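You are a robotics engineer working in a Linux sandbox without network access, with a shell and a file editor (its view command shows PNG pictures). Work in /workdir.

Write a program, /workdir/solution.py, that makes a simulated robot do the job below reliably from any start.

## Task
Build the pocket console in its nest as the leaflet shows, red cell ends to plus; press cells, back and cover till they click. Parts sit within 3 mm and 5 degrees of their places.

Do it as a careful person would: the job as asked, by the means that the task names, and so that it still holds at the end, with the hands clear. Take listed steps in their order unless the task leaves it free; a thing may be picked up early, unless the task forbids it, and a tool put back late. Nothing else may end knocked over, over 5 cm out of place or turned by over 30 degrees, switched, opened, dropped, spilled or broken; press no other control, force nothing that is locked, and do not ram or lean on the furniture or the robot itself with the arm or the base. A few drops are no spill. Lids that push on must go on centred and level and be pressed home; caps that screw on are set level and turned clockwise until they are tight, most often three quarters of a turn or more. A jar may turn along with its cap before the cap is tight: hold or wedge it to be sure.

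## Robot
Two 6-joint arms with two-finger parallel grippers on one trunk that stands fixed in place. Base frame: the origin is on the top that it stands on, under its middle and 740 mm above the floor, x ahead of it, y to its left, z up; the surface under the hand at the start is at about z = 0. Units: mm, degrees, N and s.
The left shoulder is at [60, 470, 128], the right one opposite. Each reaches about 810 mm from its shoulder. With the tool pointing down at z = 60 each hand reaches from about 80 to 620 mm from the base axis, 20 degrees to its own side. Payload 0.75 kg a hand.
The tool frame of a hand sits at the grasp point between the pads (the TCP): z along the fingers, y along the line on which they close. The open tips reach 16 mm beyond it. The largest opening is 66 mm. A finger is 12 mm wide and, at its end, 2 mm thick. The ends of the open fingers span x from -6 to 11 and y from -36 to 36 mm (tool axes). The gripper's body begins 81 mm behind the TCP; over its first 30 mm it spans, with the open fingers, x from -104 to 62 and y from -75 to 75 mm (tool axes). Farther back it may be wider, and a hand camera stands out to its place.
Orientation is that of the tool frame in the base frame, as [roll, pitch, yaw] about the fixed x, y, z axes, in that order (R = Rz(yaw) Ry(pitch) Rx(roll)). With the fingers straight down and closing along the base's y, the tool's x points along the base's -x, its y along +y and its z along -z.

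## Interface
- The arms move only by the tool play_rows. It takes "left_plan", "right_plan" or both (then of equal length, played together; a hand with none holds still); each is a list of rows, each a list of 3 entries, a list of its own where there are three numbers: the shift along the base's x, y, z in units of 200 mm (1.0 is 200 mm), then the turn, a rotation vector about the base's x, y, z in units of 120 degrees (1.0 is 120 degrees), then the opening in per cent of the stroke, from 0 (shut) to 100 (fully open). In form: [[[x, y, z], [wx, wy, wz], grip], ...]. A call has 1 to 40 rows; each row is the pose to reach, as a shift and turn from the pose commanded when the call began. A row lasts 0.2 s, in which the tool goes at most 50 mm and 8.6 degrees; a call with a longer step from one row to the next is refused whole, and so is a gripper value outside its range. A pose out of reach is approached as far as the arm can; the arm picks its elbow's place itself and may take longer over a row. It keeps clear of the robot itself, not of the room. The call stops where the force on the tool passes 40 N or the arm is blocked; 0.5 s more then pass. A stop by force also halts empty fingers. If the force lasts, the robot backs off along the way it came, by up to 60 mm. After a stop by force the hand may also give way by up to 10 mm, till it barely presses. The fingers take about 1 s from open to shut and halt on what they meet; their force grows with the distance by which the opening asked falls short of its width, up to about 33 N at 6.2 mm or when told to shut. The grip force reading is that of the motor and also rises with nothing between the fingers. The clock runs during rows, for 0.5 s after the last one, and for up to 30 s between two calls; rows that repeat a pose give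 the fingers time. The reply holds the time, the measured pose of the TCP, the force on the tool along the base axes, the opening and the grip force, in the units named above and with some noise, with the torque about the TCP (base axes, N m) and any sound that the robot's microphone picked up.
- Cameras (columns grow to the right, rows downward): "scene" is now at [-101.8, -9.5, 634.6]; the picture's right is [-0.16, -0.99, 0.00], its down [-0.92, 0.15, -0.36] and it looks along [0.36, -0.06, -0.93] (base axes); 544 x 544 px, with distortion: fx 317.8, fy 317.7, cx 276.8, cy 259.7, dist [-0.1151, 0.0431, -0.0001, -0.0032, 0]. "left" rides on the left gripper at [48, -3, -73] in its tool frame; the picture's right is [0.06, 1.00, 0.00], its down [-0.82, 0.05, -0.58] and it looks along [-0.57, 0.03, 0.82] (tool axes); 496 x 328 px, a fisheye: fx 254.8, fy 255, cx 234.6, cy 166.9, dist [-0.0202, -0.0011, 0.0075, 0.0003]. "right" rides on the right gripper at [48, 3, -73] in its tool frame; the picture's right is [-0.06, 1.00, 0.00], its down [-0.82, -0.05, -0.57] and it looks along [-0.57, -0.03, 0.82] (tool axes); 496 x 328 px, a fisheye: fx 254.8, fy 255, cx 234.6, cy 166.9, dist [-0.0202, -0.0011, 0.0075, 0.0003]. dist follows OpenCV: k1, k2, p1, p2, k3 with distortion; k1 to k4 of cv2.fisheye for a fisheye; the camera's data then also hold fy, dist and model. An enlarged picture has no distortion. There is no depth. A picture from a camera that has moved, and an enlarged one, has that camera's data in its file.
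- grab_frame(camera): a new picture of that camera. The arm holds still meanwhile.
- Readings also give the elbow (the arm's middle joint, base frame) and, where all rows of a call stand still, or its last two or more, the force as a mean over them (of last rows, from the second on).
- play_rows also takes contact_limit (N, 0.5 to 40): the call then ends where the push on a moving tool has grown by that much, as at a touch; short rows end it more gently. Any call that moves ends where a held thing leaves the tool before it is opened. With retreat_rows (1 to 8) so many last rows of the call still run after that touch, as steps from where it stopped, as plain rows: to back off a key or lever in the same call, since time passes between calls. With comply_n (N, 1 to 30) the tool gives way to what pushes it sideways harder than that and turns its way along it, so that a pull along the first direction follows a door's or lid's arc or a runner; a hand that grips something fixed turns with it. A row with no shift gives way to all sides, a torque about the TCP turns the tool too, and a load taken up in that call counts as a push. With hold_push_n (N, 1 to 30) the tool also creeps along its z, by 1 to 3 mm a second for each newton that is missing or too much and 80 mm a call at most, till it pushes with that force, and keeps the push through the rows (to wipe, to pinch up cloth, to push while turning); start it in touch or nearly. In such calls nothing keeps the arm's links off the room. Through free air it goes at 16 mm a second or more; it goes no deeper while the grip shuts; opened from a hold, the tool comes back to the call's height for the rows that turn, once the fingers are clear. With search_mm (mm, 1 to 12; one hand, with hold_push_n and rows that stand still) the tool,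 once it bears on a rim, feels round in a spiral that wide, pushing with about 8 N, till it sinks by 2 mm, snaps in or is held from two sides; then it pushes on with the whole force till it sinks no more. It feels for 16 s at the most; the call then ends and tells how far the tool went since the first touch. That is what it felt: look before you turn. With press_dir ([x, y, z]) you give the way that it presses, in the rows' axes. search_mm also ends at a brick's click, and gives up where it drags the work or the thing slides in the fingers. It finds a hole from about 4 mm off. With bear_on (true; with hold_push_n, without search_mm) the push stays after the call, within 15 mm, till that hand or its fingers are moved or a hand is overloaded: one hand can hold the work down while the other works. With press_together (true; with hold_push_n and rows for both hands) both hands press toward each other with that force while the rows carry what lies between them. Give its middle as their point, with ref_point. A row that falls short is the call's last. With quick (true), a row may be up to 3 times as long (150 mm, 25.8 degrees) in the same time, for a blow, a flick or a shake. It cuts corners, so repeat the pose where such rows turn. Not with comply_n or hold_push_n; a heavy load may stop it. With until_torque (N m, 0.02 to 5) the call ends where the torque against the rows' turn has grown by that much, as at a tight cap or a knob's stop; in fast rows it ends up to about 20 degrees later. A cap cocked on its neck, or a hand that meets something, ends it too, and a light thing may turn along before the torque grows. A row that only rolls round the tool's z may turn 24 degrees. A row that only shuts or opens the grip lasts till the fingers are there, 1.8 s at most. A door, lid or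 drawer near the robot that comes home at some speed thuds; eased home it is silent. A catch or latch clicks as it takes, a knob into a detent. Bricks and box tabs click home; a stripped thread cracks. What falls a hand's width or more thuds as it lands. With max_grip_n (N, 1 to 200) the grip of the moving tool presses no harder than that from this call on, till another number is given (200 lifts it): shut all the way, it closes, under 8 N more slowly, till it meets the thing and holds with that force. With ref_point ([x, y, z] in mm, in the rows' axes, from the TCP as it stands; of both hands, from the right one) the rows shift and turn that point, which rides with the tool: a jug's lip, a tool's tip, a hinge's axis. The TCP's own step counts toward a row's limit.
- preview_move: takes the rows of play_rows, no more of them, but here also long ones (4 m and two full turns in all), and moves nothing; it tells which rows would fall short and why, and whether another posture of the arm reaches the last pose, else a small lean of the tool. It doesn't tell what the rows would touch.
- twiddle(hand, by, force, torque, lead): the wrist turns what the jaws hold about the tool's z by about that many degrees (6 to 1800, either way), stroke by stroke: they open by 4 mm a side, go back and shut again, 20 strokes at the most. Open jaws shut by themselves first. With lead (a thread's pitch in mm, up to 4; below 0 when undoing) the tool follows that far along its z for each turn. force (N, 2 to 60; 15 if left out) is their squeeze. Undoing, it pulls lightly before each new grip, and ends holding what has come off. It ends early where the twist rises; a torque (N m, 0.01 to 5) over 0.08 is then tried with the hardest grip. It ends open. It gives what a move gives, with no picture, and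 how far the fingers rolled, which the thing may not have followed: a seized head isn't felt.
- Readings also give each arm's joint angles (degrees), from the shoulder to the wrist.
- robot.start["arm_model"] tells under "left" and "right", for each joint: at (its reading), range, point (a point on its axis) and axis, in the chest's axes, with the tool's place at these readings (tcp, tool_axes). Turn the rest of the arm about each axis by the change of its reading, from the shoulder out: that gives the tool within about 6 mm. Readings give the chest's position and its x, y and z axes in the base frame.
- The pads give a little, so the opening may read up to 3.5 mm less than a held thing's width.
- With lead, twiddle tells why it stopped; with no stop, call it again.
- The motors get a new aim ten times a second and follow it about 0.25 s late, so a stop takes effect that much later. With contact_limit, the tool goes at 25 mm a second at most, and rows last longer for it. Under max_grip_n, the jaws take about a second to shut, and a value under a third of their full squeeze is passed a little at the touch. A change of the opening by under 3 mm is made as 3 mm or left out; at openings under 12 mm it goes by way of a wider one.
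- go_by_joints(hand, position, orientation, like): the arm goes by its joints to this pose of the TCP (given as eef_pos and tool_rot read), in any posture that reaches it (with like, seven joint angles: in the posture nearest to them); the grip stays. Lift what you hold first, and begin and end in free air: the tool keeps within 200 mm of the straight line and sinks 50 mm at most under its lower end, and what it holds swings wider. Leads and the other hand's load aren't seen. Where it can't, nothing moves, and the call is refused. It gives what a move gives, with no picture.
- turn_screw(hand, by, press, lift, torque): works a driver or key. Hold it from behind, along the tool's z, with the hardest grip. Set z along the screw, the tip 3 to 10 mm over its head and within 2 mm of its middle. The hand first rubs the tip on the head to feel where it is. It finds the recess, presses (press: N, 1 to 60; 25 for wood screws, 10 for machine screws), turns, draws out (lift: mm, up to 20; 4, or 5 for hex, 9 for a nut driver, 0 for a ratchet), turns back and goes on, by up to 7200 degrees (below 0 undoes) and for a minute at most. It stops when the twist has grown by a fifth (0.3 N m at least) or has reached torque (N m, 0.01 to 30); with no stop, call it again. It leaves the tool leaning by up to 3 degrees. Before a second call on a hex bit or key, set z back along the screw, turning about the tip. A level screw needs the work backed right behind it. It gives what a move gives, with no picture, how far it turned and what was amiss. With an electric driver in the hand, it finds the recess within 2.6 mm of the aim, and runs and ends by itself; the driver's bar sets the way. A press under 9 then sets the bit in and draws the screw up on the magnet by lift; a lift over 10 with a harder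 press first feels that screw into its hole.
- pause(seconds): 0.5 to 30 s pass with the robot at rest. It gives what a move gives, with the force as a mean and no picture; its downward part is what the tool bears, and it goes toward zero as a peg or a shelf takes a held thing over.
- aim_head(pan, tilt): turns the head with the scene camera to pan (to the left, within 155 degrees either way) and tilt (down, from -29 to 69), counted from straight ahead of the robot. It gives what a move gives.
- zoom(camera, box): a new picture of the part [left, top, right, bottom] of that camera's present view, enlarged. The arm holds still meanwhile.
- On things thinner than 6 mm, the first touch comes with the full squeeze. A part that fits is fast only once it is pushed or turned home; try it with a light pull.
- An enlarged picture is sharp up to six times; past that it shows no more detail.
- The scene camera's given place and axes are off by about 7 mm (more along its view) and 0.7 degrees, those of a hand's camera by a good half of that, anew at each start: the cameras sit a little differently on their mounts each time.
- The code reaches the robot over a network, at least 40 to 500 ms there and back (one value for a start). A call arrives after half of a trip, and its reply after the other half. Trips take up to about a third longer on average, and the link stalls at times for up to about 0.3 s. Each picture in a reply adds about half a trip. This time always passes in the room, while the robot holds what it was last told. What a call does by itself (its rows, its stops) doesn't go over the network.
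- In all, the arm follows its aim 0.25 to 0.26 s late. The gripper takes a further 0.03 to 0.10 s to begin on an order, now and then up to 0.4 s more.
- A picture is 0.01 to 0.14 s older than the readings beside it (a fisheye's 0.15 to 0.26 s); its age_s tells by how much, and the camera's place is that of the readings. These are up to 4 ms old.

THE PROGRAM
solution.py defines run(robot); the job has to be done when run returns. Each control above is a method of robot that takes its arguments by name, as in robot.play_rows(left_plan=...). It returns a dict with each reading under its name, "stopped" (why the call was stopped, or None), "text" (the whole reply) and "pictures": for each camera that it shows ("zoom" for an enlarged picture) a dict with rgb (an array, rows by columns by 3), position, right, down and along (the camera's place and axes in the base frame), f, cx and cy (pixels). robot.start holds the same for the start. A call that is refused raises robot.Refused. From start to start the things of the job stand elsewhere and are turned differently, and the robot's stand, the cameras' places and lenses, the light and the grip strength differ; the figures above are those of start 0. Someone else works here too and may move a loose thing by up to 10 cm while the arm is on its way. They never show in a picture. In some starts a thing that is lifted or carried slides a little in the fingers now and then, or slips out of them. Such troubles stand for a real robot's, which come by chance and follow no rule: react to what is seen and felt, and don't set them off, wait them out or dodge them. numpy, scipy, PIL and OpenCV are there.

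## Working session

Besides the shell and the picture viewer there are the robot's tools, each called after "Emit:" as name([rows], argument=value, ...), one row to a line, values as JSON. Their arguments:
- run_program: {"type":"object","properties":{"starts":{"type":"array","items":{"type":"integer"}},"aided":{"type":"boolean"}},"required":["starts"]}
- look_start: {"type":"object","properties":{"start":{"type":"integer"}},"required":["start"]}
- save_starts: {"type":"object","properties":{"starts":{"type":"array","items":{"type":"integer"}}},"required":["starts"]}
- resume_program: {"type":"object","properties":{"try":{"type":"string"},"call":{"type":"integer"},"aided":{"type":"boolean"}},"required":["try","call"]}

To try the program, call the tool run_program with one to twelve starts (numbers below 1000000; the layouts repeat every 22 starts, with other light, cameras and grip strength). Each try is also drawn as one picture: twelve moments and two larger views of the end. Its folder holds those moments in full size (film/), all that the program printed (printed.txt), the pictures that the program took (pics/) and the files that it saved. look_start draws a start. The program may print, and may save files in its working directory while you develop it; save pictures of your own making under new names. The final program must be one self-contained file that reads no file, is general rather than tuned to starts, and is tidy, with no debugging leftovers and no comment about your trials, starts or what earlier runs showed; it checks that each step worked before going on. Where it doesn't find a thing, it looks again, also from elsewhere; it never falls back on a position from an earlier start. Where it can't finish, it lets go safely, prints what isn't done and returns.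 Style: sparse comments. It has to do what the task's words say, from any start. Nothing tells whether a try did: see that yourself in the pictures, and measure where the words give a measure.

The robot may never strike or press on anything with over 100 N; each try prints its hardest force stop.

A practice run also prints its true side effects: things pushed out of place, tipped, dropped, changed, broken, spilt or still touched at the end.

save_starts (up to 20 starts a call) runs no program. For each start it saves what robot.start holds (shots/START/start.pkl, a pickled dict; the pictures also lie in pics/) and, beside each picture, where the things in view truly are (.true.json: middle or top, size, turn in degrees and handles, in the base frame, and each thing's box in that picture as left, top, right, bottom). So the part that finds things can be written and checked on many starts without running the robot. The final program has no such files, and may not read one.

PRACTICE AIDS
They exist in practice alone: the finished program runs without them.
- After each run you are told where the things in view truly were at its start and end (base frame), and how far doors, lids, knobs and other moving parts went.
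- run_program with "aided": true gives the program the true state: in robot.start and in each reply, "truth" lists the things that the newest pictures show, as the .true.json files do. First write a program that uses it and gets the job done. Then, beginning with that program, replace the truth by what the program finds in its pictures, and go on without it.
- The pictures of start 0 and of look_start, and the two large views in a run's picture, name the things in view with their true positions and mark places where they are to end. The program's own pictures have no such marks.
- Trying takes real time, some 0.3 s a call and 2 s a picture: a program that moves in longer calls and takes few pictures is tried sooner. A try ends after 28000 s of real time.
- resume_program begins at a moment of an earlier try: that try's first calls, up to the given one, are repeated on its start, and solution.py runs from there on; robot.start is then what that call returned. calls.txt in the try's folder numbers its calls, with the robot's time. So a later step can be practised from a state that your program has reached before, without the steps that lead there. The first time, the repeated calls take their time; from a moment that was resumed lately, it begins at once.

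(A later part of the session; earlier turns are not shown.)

```bash
cd /workdir && cat src/g_bench.py src/h_parts.py
```

```text
# ---------------------------------------------------------------- the things on the bench

class Fixture:
    """A tray, or the face in its nest; the calibration keeps its place."""

    def __init__(self, name, calibration, shape, under=None):
        self.name, self.calibration, self.shape, self.under = name, calibration, shape, under

    @staticmethod
    def posed(place):
        return shift(*place[:3]) @ turn(z=place[3])

    @property
    def T(self):
        return self.posed(self.calibration.of(self))


class Part:
    """A loose part; it is on a fixture, another part or a hand, or on nothing while its place is unknown.

    It goes from its home on a tray to its seat on a base, and meets that seat's rim at the entry height.
    turns is the order of its symmetry about z, and axis the one that it is round about, if any.
    pitch is the hand's lean at which its camera sees enough of the part.
    One that clicks home may stand proud by so much till it is pressed.
    """

    def __init__(self, name, shape, tray, home, base, seat, entry, grips, presses=(), turns=1, axis=None, pitch=0,
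                 squeeze=24.0, proud=0.0):
        self.name, self.shape, self.tray, self.base, self.seat, self.entry = name, shape, tray, base, seat, entry
        self.grips, self.presses, self.turns, self.axis = grips, presses, turns, axis
        self.pitch, self.squeeze, self.proud = pitch, squeeze, proud
        self.on, self.local = (None, None) if home is None else (tray, shift(*home))
        self.home, self.known, self.clicked = self.local, home is not None, False
        self.points = np.vstack([skin(solid, max(1.2, shape.size / 25)) for solid in shape.solids])

    @property
    def T(self):
        return self.on.T @ self.local

    @property
    def middle(self):
        return apply(self.T, self.shape.middle)

    def put(self, on, T):
        self.on, self.local = on, inv(on.T) @ T

    def like(self, T, other):
        """Of the poses that look the same as T, the one turned most like the other."""
        if self.axis is not None:
            return pose(T[:3, 3], between(other[:3, self.axis], T[:3, self.axis]) @ other[:3, :3])
        return max((T @ turn(z=360 * k / self.turns) for k in range(self.turns)),
                   key=lambda same: np.trace(same[:3, :3].T @ other[:3, :3]))


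class Grip:
    """Jaws closing to a width on a band at a height, their ends reaching past it by the bite; or from end to end."""

    def __init__(self, width, height, bite=0.0, sides=range(0, 360, 15), endwise=False, y=0.0):
        self.width, self.bite, self.sides, self.endwise, self.centre = width, bite, sides, endwise, (0, y, height)

    def hand(self, side, pitch=0.0):
        tip = turn(x=np.sign(pitch) * 90) if self.endwise else turn(y=pitch)
        return shift(*self.centre) @ turn(z=side) @ tip @ shift(z=-self.bite) @ DOWN

    def pitches(self):
        sizes = np.array([90] if self.endwise else [0, 10, 20, 26, 32, 38, 45, 60, 75, 90, 105, 120, 135, 150])
        return np.unique([sizes, -sizes])


def parts_list(face, keys, boards):
    """The parts in the leaflet's order."""
    across_x, across_y = (-90, 90), (0, 180)
    key_grips = [Grip(12.6, 8.5, 1.6), Grip(12.6, 9.6, 1.4), Grip(12.6, 6.6, 1.2), Grip(11, 5.5, 1.5, endwise=True)]
    board = Part("board", board_shape(), boards, (2, 0, 14.4), face, shift(z=32.8), 4.4,
                 [Grip(48, 0.8, 1.8, across_x, y=y) for y in (0, 45, -45)])
    back = Part("back", back_shape(), boards, (76, 0, 4), face, shift(z=WALL), 3,
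                [Grip(57.8, 10, 2, across_x, y=y) for y in (0, 53, -53)],
                [Grip(49, 16.6, 0, across_x), Grip(40, 16.6, 0, across_x, y=45), Grip(40, 16.6, 0, across_x, y=-45)],
                turns=2, proud=2.5)
    return [
        Part("speaker", speaker_shape(), keys, None, face, shift(-16, 47, FLOOR), 2.6,
             [Grip(12, 6.7, 1.3), Grip(18, 2.4, 1.3), Grip(8.1, 4, 1.5, endwise=True)], axis=2),
        Part("screen", screen_shape(), keys, (52, 46, 10), face, shift(z=FLOOR), 3.8, [Grip(49.5, 4.2, 1.7, across_y)]),
        Part("teal key", round_key_shape(TEAL), keys, None, face, shift(9, 42, 16.8), 5.3, key_grips, axis=2),
        Part("orange key", round_key_shape(ORANGE), keys, None, face, shift(1, 57, 16.8), 5.3, key_grips, axis=2),
        Part("cross key", cross_key_shape(), keys, None, face, shift(-3, -50, 16.95), 5.2,
             [Grip(25, 9.4, 1.5), Grip(25, 8.2, 1.6), Grip(11, 5.5, 1.5, endwise=True)], turns=4, pitch=-20),
        *[Part(name, shoulder_key_shape(), keys, (-50.5, home, 10), face, shift(27.55, seat, FLOOR), 9.9,
               [Grip(7.75, 6.5, 1.7, across_x), Grip(9.4, 4.7, 1.5, across_x, endwise=True)])
          for name, home, seat in (("left shoulder key", 34, 52), ("right shoulder key", -30, -52))],
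        Part("oval pad", oval_pad_shape(), keys, (-2, -58, 10), face, shift(5, 49.5, 24.8) @ turn(z=28.07), 3.1,
             [Grip(14.7, 4.9, 1.4, across_x)], turns=2, squeeze=10),
        Part("round pad", round_pad_shape(), keys, (54, -60, 10), face, shift(-3, -50, 24.4), 3.3,
             [Grip(25.1, 5, 1.1)], turns=4, squeeze=10),
        board,
        *[Part(name, cell_shape(), boards, (home, -46, 14.2), board, shift(seat, 0, 7.3), 8.5,
               [Grip(10, 0, 2.0, across_x)], [Grip(14, 5, 0, across_y)], axis=1, proud=4.5)
          for name, home, seat in (("far cell", -56, 13), ("near cell", -88, -13))],
        back,
        Part("cover", cover_shape(), boards, (-72, 46, 11.6), back, shift(z=13.1), 3.7, [Grip(46.4, 5.7, 1.3, across_x)],
             [Grip(20, 7, 0, across_x)], turns=2, proud=2.5)]


def vantage(point, distance, yaw, slant):
    """The hand's pose whose camera sees a point over the fingers, slant degrees from the upright."""
    T = turn(z=yaw) @ turn(y=20 - slant) @ DOWN
    seen = np.array([44, 0, -88]) + rot([0, -20, 0]) @ [0, 0, distance]
    return pose(point - T[:3, :3] @ seen, T[:3, :3])


class Bench:
    """What stands where, and how to get a hand there and look at it."""

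    def __init__(self, robot):
        self.robot, self.calibration = robot, Calibration()
        self.head = Head(robot, self.calibration)
        self.face = Fixture("face", self.calibration, face_shape(), nest_shape())
        self.keys = Fixture("key tray", self.calibration, key_tray_shape())
        self.boards = Fixture("board tray", self.calibration, board_tray_shape())
        self.left = Arm(robot, "left", self.calibration, self.boards)
        self.right = self.busy = Arm(robot, "right", self.calibration, self.keys)
        self.fixtures, self.parts = [], parts_list(self.face, self.keys, self.boards)

    def bodies(self, *without):
        known = [part for part in self.parts if self.ground(part) is not None]
        return ([TABLE, FEET] + [(fixture.under, fixture.T) for fixture in self.fixtures if fixture.under]
                + [(thing.shape, thing.T) for thing in self.fixtures + known if thing not in without])

    def ground(self, thing):
        """The fixture or hand that a thing rests on in the end."""
        while isinstance(thing, Part):
            thing = thing.on
        return thing if isinstance(thing, Arm) or thing in self.fixtures else None

    def nearest(self, point):
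        return min(self.fixtures, key=lambda f: (f.under or f.shape).clearance(apply(inv(f.T), [point]), 400))

    def level(self, point, *without):
        """The height of what lies under a point."""
        return 200 - cast(self.bodies(*without), np.r_[point[:2], 200], np.array([[0, 0, -1.0]]))[0][0]

    def clearance(self, points, bodies, within=4.0):
        return min(shape.clearance(apply(inv(T), points), within) for shape, T in bodies)

    def room_for(self, hand, width, bodies):
        """The gap that the fingers keep; the hand's bulk must keep 8 mm more."""
        fingers, bulk = hand_points(width)
        return min(self.clearance(apply(hand, fingers), bodies),
                   self.clearance(apply(hand, bulk), bodies + [POST_AND_LEAFLET], 12) - 8)

    # ---- moving

    def travel(self, arm, T):
        """Goes to a pose over the top of whatever stands between."""
        points = np.vstack(hand_points(round(arm.width)) + ((apply(arm.load.local, arm.load.points),) if arm.load else ()))
        a, b = arm.T[:2, 3], T[:2, 3]
        route = np.linspace(a, b, 2 + int(np.linalg.norm(b - a) / 15))
        reach, top = 45 + (arm.load.shape.size if arm.load else 0), 13.0
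        for shape, P in self.bodies(arm.load)[2:]:
            near = cdist(apply(P, shape.middles)[:, :2], route).min(1) < shape.radii + reach
            top = max([top] + [apply(P, np.r_[s.low, s.high])[:, 2].max() for s, n in zip(shape.solids, near) if n])
        for more in (0, 25, 50, 90):
            ends = [arm.above(P, more + max(0.0, top + 8 - apply(P, points)[:, 2].min())) for P in (arm.T, T)]
            path = arm.route([high for high, low in zip(ends, (arm.T, T)) if high[2, 3] > low[2, 3] + 1] + [T])
            rooms = np.array([(self.room_for(arm.posed(q=q), round(arm.width), [TABLE, FEET]), arm.leeway(q))
                              for q in [arm.q] + path])
            if np.all(rooms.min(0) > np.min([rooms[0], rooms[-1], (2, 15)], 0) - 1):
                break
        arm.follow(path)
        if arm.lost:
            arm.regain()

    def park(self, arm):
        T = shift(205, np.sign(arm.base[1]) * 330, 170) @ DOWN
        if np.linalg.norm(gap(arm.T, T)) > 30:
            self.travel(arm, T)

    def take_turn(self, arm):
        self.park(self.left if arm is self.right else self.right)
        self.busy = arm
        if not arm.calibrated:
            self.calibrate(arm)

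    def view_from(self, arm, point, distance, yaws, slant):
        """Goes to the first of the vantages that is free and in easy reach, and tells its yaw."""
        bodies = self.bodies(arm.load)
        for further in (0, 30, 60, 100):
            for yaw in yaws:
                T = vantage(point, distance + further, yaw, slant)
                q = arm.solve(T)
                if q is None or arm.leeway(q) < 8 or self.room_for(T, round(arm.width), bodies) < 3.9:
                    continue
                if arm.can_be(q):
                    self.travel(arm, T)
                    return yaw
        raise Trouble(f"the {arm.name} hand has no view of {np.round(point)}")

    # ---- fixtures

    def around(self, *without):
        bodies = self.bodies(*without)
        return lambda view: bodies + view.own

    def hunt(self, view, fixture, reach):
        """Fits a fixture that may be well off its expected place."""
        others, shape, best = self.around(fixture)(view), fixture.shape, Fit(fixture.T)
        sight, wide = unit(view.T[:3, 3] - fixture.T[:3, 3]), (20, 20, 20, 5, 5, 5)
        for depth in (0, 8, -8, 16, -16):
            T = slide(view, shape, shift(*depth * sight) @ fixture.T, others, reach, (-6, -3, 0, 3, 6))[0]
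            for span in (6, 3):
                moved = [(s, T @ inv(fixture.T) @ P) for s, P in others[2:-len(view.own) or None]]
                found = fit([view], shape, T, moved + view.own + [(TABLE[0], T)], span, wide)
                T = found.T
            best = max(best, found, key=lambda f: f.score * min(1, f.count / 60))
        return best

    def survey(self, eye, fixture, views=None, centre=None):
        """Measures a fixture, and with it the eye's own errors; tells whether it was made out."""
        views = views or [eye.picture()]
        doubt, found = self.calibration.doubt(eye, fixture), Fit(fixture.T)
        if doubt < 2:
            found = fit(views, fixture.shape, fixture.T, self.around(fixture), 1.5, (2, 2, 1.5, 1, 1, 1), centre=centre)
        if found.score < GOOD + 0.08:
            found = max(found, self.hunt(views[0], fixture, np.clip(3 * doubt, 10, 40)), key=lambda f: f.score)
        if found.score < GOOD or found.count < 40:
            return False
        if np.linalg.norm(gap(found.T, fixture.T)[:2]) > 2.5 + 4 * doubt:
            self.calibration.enter(fixture, self.calibration.of(fixture), [20, 20, 0.3, 10])
        self.calibration.observe(eye, fixture, found)
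        return True

    def overview(self, fixture):
        return self.head.picture(fixture.T[:3, 3] + [0, 0, 10], 1.15 * fixture.shape.size + 25)

    def find_fixture(self, fixture):
        """Searches the head's picture for a fixture."""
        if fixture in self.fixtures:
            self.fixtures.remove(fixture)
        group = [(shape, np.eye(4)) for shape in (fixture.shape, fixture.under) if shape]
        group += [(part.shape, part.local) for part in self.parts if part.on is fixture]
        sheet = Sheet(self.head.picture(), self.bodies(), np.array([160, 0, 10.0]), (180, 430), 3.0)
        self.fixtures.append(fixture)
        for _, point, yaw in sheet.matches(group, np.arange(-60, 61, 4)):
            self.calibration.enter(fixture, [*point[:2], 0, yaw], [12, 12, 0.7, 3])
            if self.survey(self.head, fixture, [self.overview(fixture)]):
                return
        self.fixtures.remove(fixture)
        raise Trouble(f"the {fixture.name} was not found")

    def look_round(self):
        """Lets the head check that the fixtures stand where they are thought to."""
        self.park(self.left)
        self.park(self.right)
        for fixture in (self.face, self.keys, self.boards):
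            if fixture not in self.fixtures or not self.survey(self.head, fixture, [self.overview(fixture)]):
                self.find_fixture(fixture)

    def calibrate(self, arm):
        inward = -np.sign(arm.base[1])
        self.park(arm)
        arm.find_fingers()
        for fixture, distance, yaw, slant in ((arm.tray, 220, 0, 20), (arm.tray, 190, 90 * inward, 40),
                                              (self.face, 180, 90 * inward, 15), (self.face, 170, 0, 30)):
            for attempt in range(3):
                self.view_from(arm, fixture.T[:3, 3], distance + 25 * attempt, yaw + np.array([0, 25, -25]), slant)
                if self.survey(arm, fixture):
                    break
                if attempt:
                    self.look_round()
            else:
                raise Trouble(f"the {arm.name} hand could not measure the {fixture.name}")
        arm.calibrated = True


GOOD = 0.62


# ---------------------------------------------------------------- finding and measuring parts

class Finder(Bench):
    def arm_for(self, part, point):
        own, other = (self.left, self.right) if part.tray is self.boards else (self.right, self.left)
        return own if np.linalg.norm((point - own.base)[:2]) < 595 else other

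    def glance(self, arm, point):
        """Checks the hand against the fixture next to a point; tells whether that was made out."""
        fixture = self.nearest(point)
        found = fit([arm.picture()], fixture.shape, fixture.T, self.around(fixture), 2.0, (2, 2, 1.5, 1, 1, 1),
                    centre=apply(inv(fixture.T), point))
        seen = found.score > GOOD - 0.1 and found.count > 40
        if seen:
            self.calibration.observe(arm, fixture, found)
        return seen

    def spots(self, view, part, middle, half, pitch, count):
        sheet = Sheet(view, self.around(part)(view), middle, (half, half), pitch)
        yaws = [0] if part.axis == 2 or part.turns == 4 else np.arange(0, 360 / part.turns, 10)
        found = sheet.matches([(part.shape, shift(*-part.shape.middle))], yaws, count)
        return [(merit, point) for merit, point, _ in found if merit > 0.1]

    def candidates(self, part, last):
        """Places where a part may be: near its last, as the head sees the bench, and as the hands do."""
        if last is not None:
            yield last
        origin, seen = part.tray.T[:3, 3] if last is None else last, []
        fixtures = sorted(self.fixtures, key=lambda fixture: np.linalg.norm(fixture.T[:3, 3] - origin))
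        self.look_round()
        for fixture in fixtures:
            middle = fixture.T[:3, 3] + [0, 0, 20 if fixture is self.face else 10]
            seen += self.spots(self.head.picture(middle, 170), part, middle, 160, 1.2, 3)
        seen.sort(key=lambda spot: 0.003 * max(0.0, np.linalg.norm(spot[1] - origin) - 130) - spot[0])
        yield from [point for _, point in seen[:4]]
        for fixture in fixtures:
            for x, y in ((0, 0), (-60, -60), (60, -60), (60, 60), (-60, 60)):
                middle = fixture.T[:3, 3] + [x, y, 10]
                arm = self.arm_for(part, middle)
                self.take_turn(arm)
                self.view_from(arm, middle, 220, YAWS + (180 if x < 0 else 0), 20)
                for _, point in self.spots(arm.picture(), part, middle, 110, 1.0, 1):
                    yield point

    def study(self, part, point):
        """Looks at a place from several sides, and takes note of the part if it is there."""
        arm, size = self.arm_for(part, point), part.shape.size
        self.take_turn(arm)
        arm.set_opening(66)
        views, points, yaws = [], [], []
        for slant in (15, 50, 50):
            order = sorted(YAWS, key=lambda yaw: -min([100] + [abs(wrap(yaw - other)) for other in yaws[1:]]))
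            yaws.append(self.view_from(arm, point, 100 + 2 * size, order, slant))
            self.glance(arm, point)
            view = arm.picture(point, 2 * size + (14 if views else 30))
            seen = self.spots(view, part, point, 2 * size + (8 if views else 24), size / 14, 1)
            if seen:
                views.append(view)
                points.append(seen[0][1])
                point = meet([view.T[:3, 3] for view in views], points, point)
            elif not views:
                return False
        found = recognise(views, part, point, self.around(part))
        T = found.T
        sunk = self.clearance(apply(T, part.points), [(self.face.shape, self.face.T)]) < -1.5
        if found.score < GOOD - 0.1 or len(views) < 2 or sunk:
            return False
        if part.axis == 1:
            T = part.like(T, turn(z=np.degrees(np.arctan2(-T[0, 1], T[1, 1]))))
        part.put(self.nearest(point), self.settled(part, T))
        part.known = True
        return True

    def settled(self, part, T):
        """The pose set right on the ground, if it is nearly so."""
        middle = apply(T, part.shape.middle)
        flat = shift(*middle) @ pose(R=between(T[:3, 2], [0, 0, 1.0])) @ shift(*-middle) @ T
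        height = flat[2, 3] - self.level(middle, part)
        return shift(z=-height) @ flat if lean(T) < 3.5 and abs(height) < 0.8 else T

    def locate(self, part):
        last = part.middle if self.ground(part) is not None else None
        part.on = None
        for point in self.candidates(part, last):
            try:
                if self.study(part, point):
                    return
            except Trouble:
                continue
        raise Trouble(f"the {part.name} was not found")

    def close_up(self, arm, part):
        return arm.picture(part.middle, part.shape.size + 9) if part.shape.size < 50 else arm.picture()

    def measure(self, view, part, spread, prior=None, axes=np.eye(3)):
        """The pose of a part that is about where it is thought to be; None if it is not made out there."""
        def refine(T):
            return fit([view], part.shape, T, around, 1.5, spread, part.T if prior is None else prior, axes)

        around = self.around(part)
        best = refine(part.T)
        if best.score < GOOD + 0.12:
            best = max(best, refine(slide(view, part.shape, part.T, around(view), 5.0, (-6, 0, 6))[0]), key=lambda f: f.score)
        if part.pitch:
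            best = max([best] + [refine(best.T @ turn(z=spin)) for spin in (-16, -8, 8, 16)], key=lambda f: f.evidence)
        return part.like(best.T, part.T) if best.score > GOOD - 0.1 and best.count > 15 else None


YAWS = np.array([0, 30, -30, 60, -60, 90, -90, 120, -120, 150, -150, 180])
```

```bash
cd /workdir && cat src/i_plan.py src/j_job.py
```

```text
# ---------------------------------------------------------------- handling

def cramp(room):
    """A cost that rises as the fingers' room shrinks."""
    return 4.0 / (min(room, 3.0) + 1.2) - 0.95


class Planner(Finder):
    def reachable(self, arm, hand, leeway=10.0):
        readings = [arm.solve(T) for T in (hand, hand @ shift(z=-25))]
        return all(q is not None and arm.leeway(q) > leeway for q in readings)

    def swing(self, arm, hand):
        """A small cost for hands that are tilted, turned far from the arm's own direction, or close to its foot."""
        q = arm.solve(hand)
        return (0.02 * slant(hand) + 0.002 * abs(q[5]) + 0.01 * max(0.0, abs(q[5]) - 140)
                + 0.06 * max(0.0, 15 - arm.leeway(q)))

    def seating(self, arm, part, hold, width):
        """The cost and pose, on its base, of the best way to seat a part that is held so; or None."""
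        best, bodies = None, self.bodies(part)
        if abs(hold[0, 3]) > 25 or part.pitch and abs(np.degrees(np.arcsin(hold[0, 2])) - part.pitch) > 7:
            return None
        for spin in np.arange(0, 360, 15 if part.axis == 2 else 360 / part.turns):
            seat = part.seat @ turn(z=spin)
            hand = shift(z=0.6) @ part.base.T @ seat @ inv(hold)
            if slant(hand) < 29 and self.reachable(arm, hand):
                tight, wide = (self.room_for(hand, round(width) + spare, bodies) for spare in (3, 7))
                cost = self.swing(arm, hand) + cramp(max(tight, -1)) + 0.3 * cramp(max(wide, -0.5))
                if tight > -0.3 and (best is None or cost < best[0]):
                    best = cost, seat
        return best

    def resting(self, arm, part, hold, width):
        """The pose in which to lay a held part on the hand's tray as nearly upright as may be; or None."""
        bodies, tray, options = self.bodies(part), arm.tray, []
        if part.home is not None and part.tray is tray:
            home = part.like(tray.T @ part.home, part.T)
            if slant(home @ inv(hold)) < 50 and self.reachable(arm, home @ inv(hold)):
                return home
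        ball = np.c_[circle(0, 0, part.shape.size + 1, 12), np.full(12, 3.0)]
        spots = [apply(tray.T, spot) for spot in lattice([0, 0, 4.0], (72, 72), 6.0).reshape(-1, 3)]
        raised = [(shape, T) for shape, T in bodies if shape is not tray.shape]
        raised.append((Shape([s for s in tray.shape.solids if s.middle[2] > 4]), tray.T))
        spots.sort(key=lambda spot: -self.clearance(np.vstack([ball, [0, 0, 3]]) + spot, raised[2:], 8.0)
                   + 0.02 * np.linalg.norm(spot - tray.T[:3, 3] - [20, 40, 0]))
        upright = pose(R=between(hold[:3, 2], [0, 0, -1.0]))
        lacking = rotvec(upright)
        for allowed in (50, 44, 38, 30, 20, 10, 0):
            tipped = pose(R=rot(lacking * min(1.0, allowed / max(np.linalg.norm(lacking), 1e-6))))
            for spot in spots[:2]:
                for yaw in YAWS:
                    hand = turn(z=yaw) @ DOWN @ tipped
                    points = apply(hand @ hold, part.points)
                    hand = shift(*spot - [*apply(hand @ hold, part.shape.middle)[:2], points[:, 2].min()]) @ hand
                    if self.reachable(arm, hand):
                        room = self.room_for(hand, round(width) + 4, bodies)
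                        if room > 0.3:
                            options.append((self.swing(arm, hand) + cramp(room), hand @ hold))
            if options:
                return min(options, key=lambda option: option[0])[1]
        return None

    def choose_grasp(self, arm, part):
        """The grip, the hand's pose on the part and the opening that serve best."""
        bodies, options, best = self.bodies(part), [], None
        for rank, grip in enumerate(part.grips):
            for pitch in grip.pitches():
                fingers = apply(grip.hand(grip.sides[0], pitch), hand_points(grip.width + 1.0)[0])
                if part.shape.clearance(fingers, 1.0) < 0:
                    continue
                amiss = abs(pitch - part.pitch)
                detours = ((amiss > (5 if part.pitch else 27)) + 0.6 * (abs(pitch) > 62) + 0.6 * (abs(pitch) > 92)
                           + grip.endwise + (grip.centre[1] != 0))
                for side in grip.sides:
                    hand = part.T @ grip.hand(side, pitch)
                    if slant(hand) < 52:
                        options.append((0.3 * rank + 0.03 * amiss + 0.02 * slant(hand) + 4 * detours, grip, side, pitch))
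        seatings = {}
        for least, grip, side, pitch in sorted(options, key=lambda option: option[0]):
            if best and least + 0.4 > best[0]:
                break
            local = grip.hand(side, pitch)
            hand = part.T @ local
            if not self.reachable(arm, hand, -6):
                continue
            room, spare = max((self.room_for(hand, round(grip.width) + spare, bodies) * spare / 8, spare) for spare in (8, 4))
            if room < -0.3:
                continue
            key = grip, pitch, side if part.axis != 2 else 0
            if key not in seatings:
                seatings[key] = (self.seating(arm, part, inv(local), grip.width) or [4.0 * (least < 4)])[0]
            cost = least + self.swing(arm, hand) - 0.02 * slant(hand) + cramp(room) + seatings[key]
            if (best is None or cost < best[0]) and arm.can_be(arm.joints(hand)):
                best = cost, grip, local, round(grip.width) + spare
        if best is None:
            raise Trouble(f"there is no way to take hold of the {part.name}")
        return best[1:]


# ---------------------------------------------------------------- the job

TRIES, FLUSH = 8, 1.3


class Builder(Planner):
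    def pick(self, arm, part):
        def hand(back):
            return part.T @ local @ shift(z=-back)

        part.known = False
        grip, local, opening = self.choose_grasp(arm, part)
        arm.opening = min(66, opening + 14 * (self.room_for(hand(24), opening + 14, self.bodies(part)) > 2))
        self.travel(arm, hand(24))
        self.glance(arm, part.middle)
        found = self.measure(self.close_up(arm, part), part, (6, 6, 0.25, 1, 1, 6))
        if found is None:
            raise Trouble(f"the {part.name} is not where it was")
        part.put(part.on, found)
        arm.opening = min(66, opening)
        arm.move(hand(13))
        arm.align(hand(0), 1.0)
        arm.creep(hand(6), (0.6, 1.5), 5.0)
        if arm.guide(hand(0), pace=2.0) > 1.0:
            raise Trouble(f"the fingers did not get round the {part.name}")
        arm.squeeze = part.squeeze
        arm.set_opening(0)
        if not -4 < arm.width - grip.width < 2:
            arm.set_opening(opening)
            raise Trouble(f"the {part.name} was not gripped")
        part.put(arm, part.T)
        part.local[1, 3] -= apply(part.local, grip.centre)[1]
        arm.load, arm.span, arm.hold = part, grip.width, part.local
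        self.look_in_hand(arm)
        arm.guide(shift(z=5) @ arm.T, 5, 2.5)
        arm.move(shift(z=17) @ arm.T)

    def look_in_hand(self, arm):
        """Measures the load; it is taken to sit as deep in the fingers as before, unless it has clearly slid."""
        part, axes = arm.load, arm.T[:3, :3]
        if arm.width < arm.span - 4.5:
            raise Trouble(f"the {part.name} has slipped out")
        view, centre = self.close_up(arm, part), shift(*part.shape.middle)
        free = self.measure(view, part, (3, 0.6, 3, 3, 12, 6), None, axes)
        if free is None:
            return False
        part.put(arm, free)
        slid = gap(arm.hold @ centre, part.local @ centre)
        if abs(slid[2]) > (2.6 if part.axis == 1 else 1.3) or abs(slid[4]) > 7:
            arm.hold = part.local
        firm = self.measure(view, part, (3, 0.4, 0.2, 2, 2, 6), arm.T @ arm.hold, axes)
        part.put(arm, free if firm is None else firm)
        return True

    def let_go(self, arm, on):
        part, arm.load = arm.load, None
        part.put(on, part.T)
        bodies, span = self.bodies(part), round(arm.span)
        spare = next((spare for spare in (12, 9, 7, 5) if self.room_for(arm.T, span + spare, bodies) > 0.3), 3)
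        arm.set_opening(span + spare)
        arm.creep(arm.T @ shift(z=-7), (1.0, 2.5), 2.0, 8)
        arm.move(arm.T @ shift(z=-18))

    def set_down(self, arm):
        part = arm.load
        for _ in range(2):
            rest = self.resting(arm, part, part.local, arm.span)
            if rest is None:
                raise Trouble(f"there is no place to lay the {part.name} down")
            self.travel(arm, shift(z=16) @ rest @ inv(part.local))
            if self.glance(arm, rest[:3, 3]):
                break
            self.look_round()
        else:
            raise Trouble(f"the {arm.tray.name} is not made out")
        arm.move(shift(z=7) @ rest @ inv(part.local))
        arm.guide(rest @ inv(part.local), 1.0, 2.0)
        self.let_go(arm, arm.tray)

    def sight_base(self, arm, part):
        base = part.base
        seen = self.glance(arm, apply(base.T, part.seat[:3, 3]))
        if isinstance(base, Part):
            found = self.measure(self.close_up(arm, base), base, (1.5, 1.5, 0.3, 0.5, 0.5, 1))
            seen = found is not None
            if seen:
                base.put(base.on, found)
        if not seen:
            raise Trouble(f"the {base.name} is not made out")

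    def seat(self, arm, seat):
        """Lowers the held part into its seat and lets go of it."""
        def hand(up):
            return shift(z=up) @ part.base.T @ seat @ inv(part.local)

        part = arm.load
        blind, rim = part.shape.size > 60, part.entry
        for side in (-65, 65) if blind else (0,):
            self.travel(arm, shift(side) @ hand(rim + 14))
            self.sight_base(arm, part)
        self.look_in_hand(arm)
        self.travel(arm, hand(rim + 7))
        for peck in range(7):
            aside = turn(z=137 * peck) @ [0.5 * (peck > 1), 0, 0, 1]
            arm.align(hand(0), min(1.0, 20 / part.shape.size))
            arm.creep(hand(rim + 3), (0.7, 1.0))
            if not blind:
                self.sight_base(arm, part)
            if not self.look_in_hand(arm):
                raise Trouble(f"the {part.name} is not made out in the hand")
            arm.align(hand(0), min(1.5, 30 / part.shape.size))
            arm.creep(shift(*aside[:3]) @ hand(rim + 2), (0.25, 0.8))
            left = arm.guide(shift(*aside[:3]) @ hand(0), rim - 0.8)
            if left < np.clip(rim - 2, 1.2, 2.5) + part.proud:
                return self.let_go(arm, part.base)
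            arm.guide(hand(max(left, rim) + 2.5), max(left, rim) + 2.5, 2.0)
        raise Trouble(f"the {part.name} does not go into its seat")

    def inspect(self, arm, part):
        """Looks at a part's seat from two sides, and tells how high the part stands in it; infinity if it lies amiss."""
        middle, views = apply(part.base.T @ part.seat, part.shape.middle), []
        arm.opening = 66
        for slant in (10, 40):
            order = sorted(YAWS, key=lambda yaw: abs(wrap(yaw - heading(arm.T @ DOWN))))
            self.view_from(arm, middle, 105 + 1.3 * part.shape.size, order, slant)
            self.glance(arm, middle)
            views.append(arm.picture(middle, part.shape.size + 8))
        goal = part.base.T @ part.seat
        found = max((fit(views, part.shape, T, self.around(part), 2.0, (3, 3, 3, 6, 6, 0.1 if part.pitch else 6), slack=0.1)
                     for T in (part.T, part.like(goal, part.T))), key=lambda f: f.evidence)
        part.known = found.score > GOOD - 0.1
        if part.known:
            part.put(part.base, part.like(found.T, part.T))
        centre = shift(*part.shape.middle)
        self.miss = miss = gap(goal @ centre, part.like(found.T, goal) @ centre)
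        if not part.known or np.linalg.norm(miss[:2]) > 1.8:
            return np.inf
        return max(miss[2], np.linalg.norm(miss[3:]) * max(1.0, part.shape.size / 40) / 3.5)

    def press(self, arm, part):
        """Presses on a part with the fingertips till it clicks."""
        arm.clicks = 0
        for grip in part.presses:
            hands = [part.T @ grip.hand(side) for side in grip.sides]
            hand = min((T for T in hands if self.reachable(arm, T)), key=lambda T: self.swing(arm, T))
            arm.opening = grip.width
            self.travel(arm, shift(z=10) @ hand)
            arm.creep(shift(z=2.5) @ hand, (0.6, 1.0))
            arm.guide(shift(z=-part.proud - 1) @ hand, 8)
            force, spot = 0, arm.T
            while force < 36 and not arm.clicks and np.linalg.norm(arm.left(spot)[:2]) < 3:
                arm.push(4)
                force += 4
            arm.push(-force)
            arm.move(shift(z=20) @ arm.T)
            if arm.clicks:
                part.clicked = True
                return
        raise Trouble(f"the {part.name} did not click")

    def recover(self):
        """Gets the hand that was at work clear after a mishap, and lays down what it still holds."""
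        arm, part = self.busy, self.busy.load
        arm.send([arm.command] * 3)
        if part and arm.width < arm.span - 4.5:
            arm.load, middle = None, part.middle
            fall = middle[2] - self.level(middle, part) - part.shape.middle[2]
            part.put(self.nearest(middle), shift(z=-fall) @ part.T)
        if arm.T[2, 3] < 90:
            arm.move(arm.above(arm.T, 25) if arm.load else arm.above(arm.T @ shift(z=-12), 15))
        if arm.lost:
            arm.regain()
        if arm.load:
            self.set_down(arm)

    def attempt(self, part):
        if not part.known:
            self.locate(part)
        arm, goal = self.arm_for(part, part.middle), part.base.T @ part.seat
        self.take_turn(arm)
        high = self.inspect(arm, part) if np.linalg.norm(gap(goal, part.T)[:3]) < 7 else np.inf
        if high > FLUSH + part.proud and part.known and not part.clicked:
            self.pick(arm, part)
            seating = self.look_in_hand(arm) and self.seating(arm, part, part.local, arm.span)
            if not seating:
                return self.set_down(arm)
            arm.clicks = 0
            self.seat(arm, seating[1])
            part.clicked, high = bool(part.presses and arm.clicks), self.inspect(arm, part)
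        if part.presses and high < FLUSH + part.proud and (high > FLUSH or not part.clicked):
            self.press(arm, part)
            high = self.inspect(arm, part)
        return high < FLUSH and (part.clicked or not part.presses)

    def fit_in(self, part):
        reason, upset = f"the {part.name} does not stay in its seat", False
        for _ in range(TRIES):
            try:
                if upset:
                    self.recover()
                    self.look_round()
                upset = False
                if self.attempt(part):
                    return
            except Trouble as trouble:
                reason, upset = str(trouble), True
        raise Trouble(reason)

    def take_stock(self):
        for fixture in (self.face, self.keys, self.boards):
            self.find_fixture(fixture)
        for part in self.parts:
            if not part.known:
                with suppress(Trouble):
                    self.locate(part)

    def withdraw(self):
        for _ in range(3):
            with suppress(Trouble):
                if self.busy.load or self.busy.T[2, 3] < 90:
                    self.recover()
                self.park(self.left)
                return self.park(self.right)


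def run(robot):
    builder = Builder(robot)
    todo = list(builder.parts)
    try:
        builder.take_stock()
        while todo:
            builder.fit_in(todo[0])
            todo.pop(0)
    except Trouble as trouble:
        print(f"Stopped because {trouble}. Not fitted: {', '.join(part.name for part in todo)}.")
    builder.withdraw()
```

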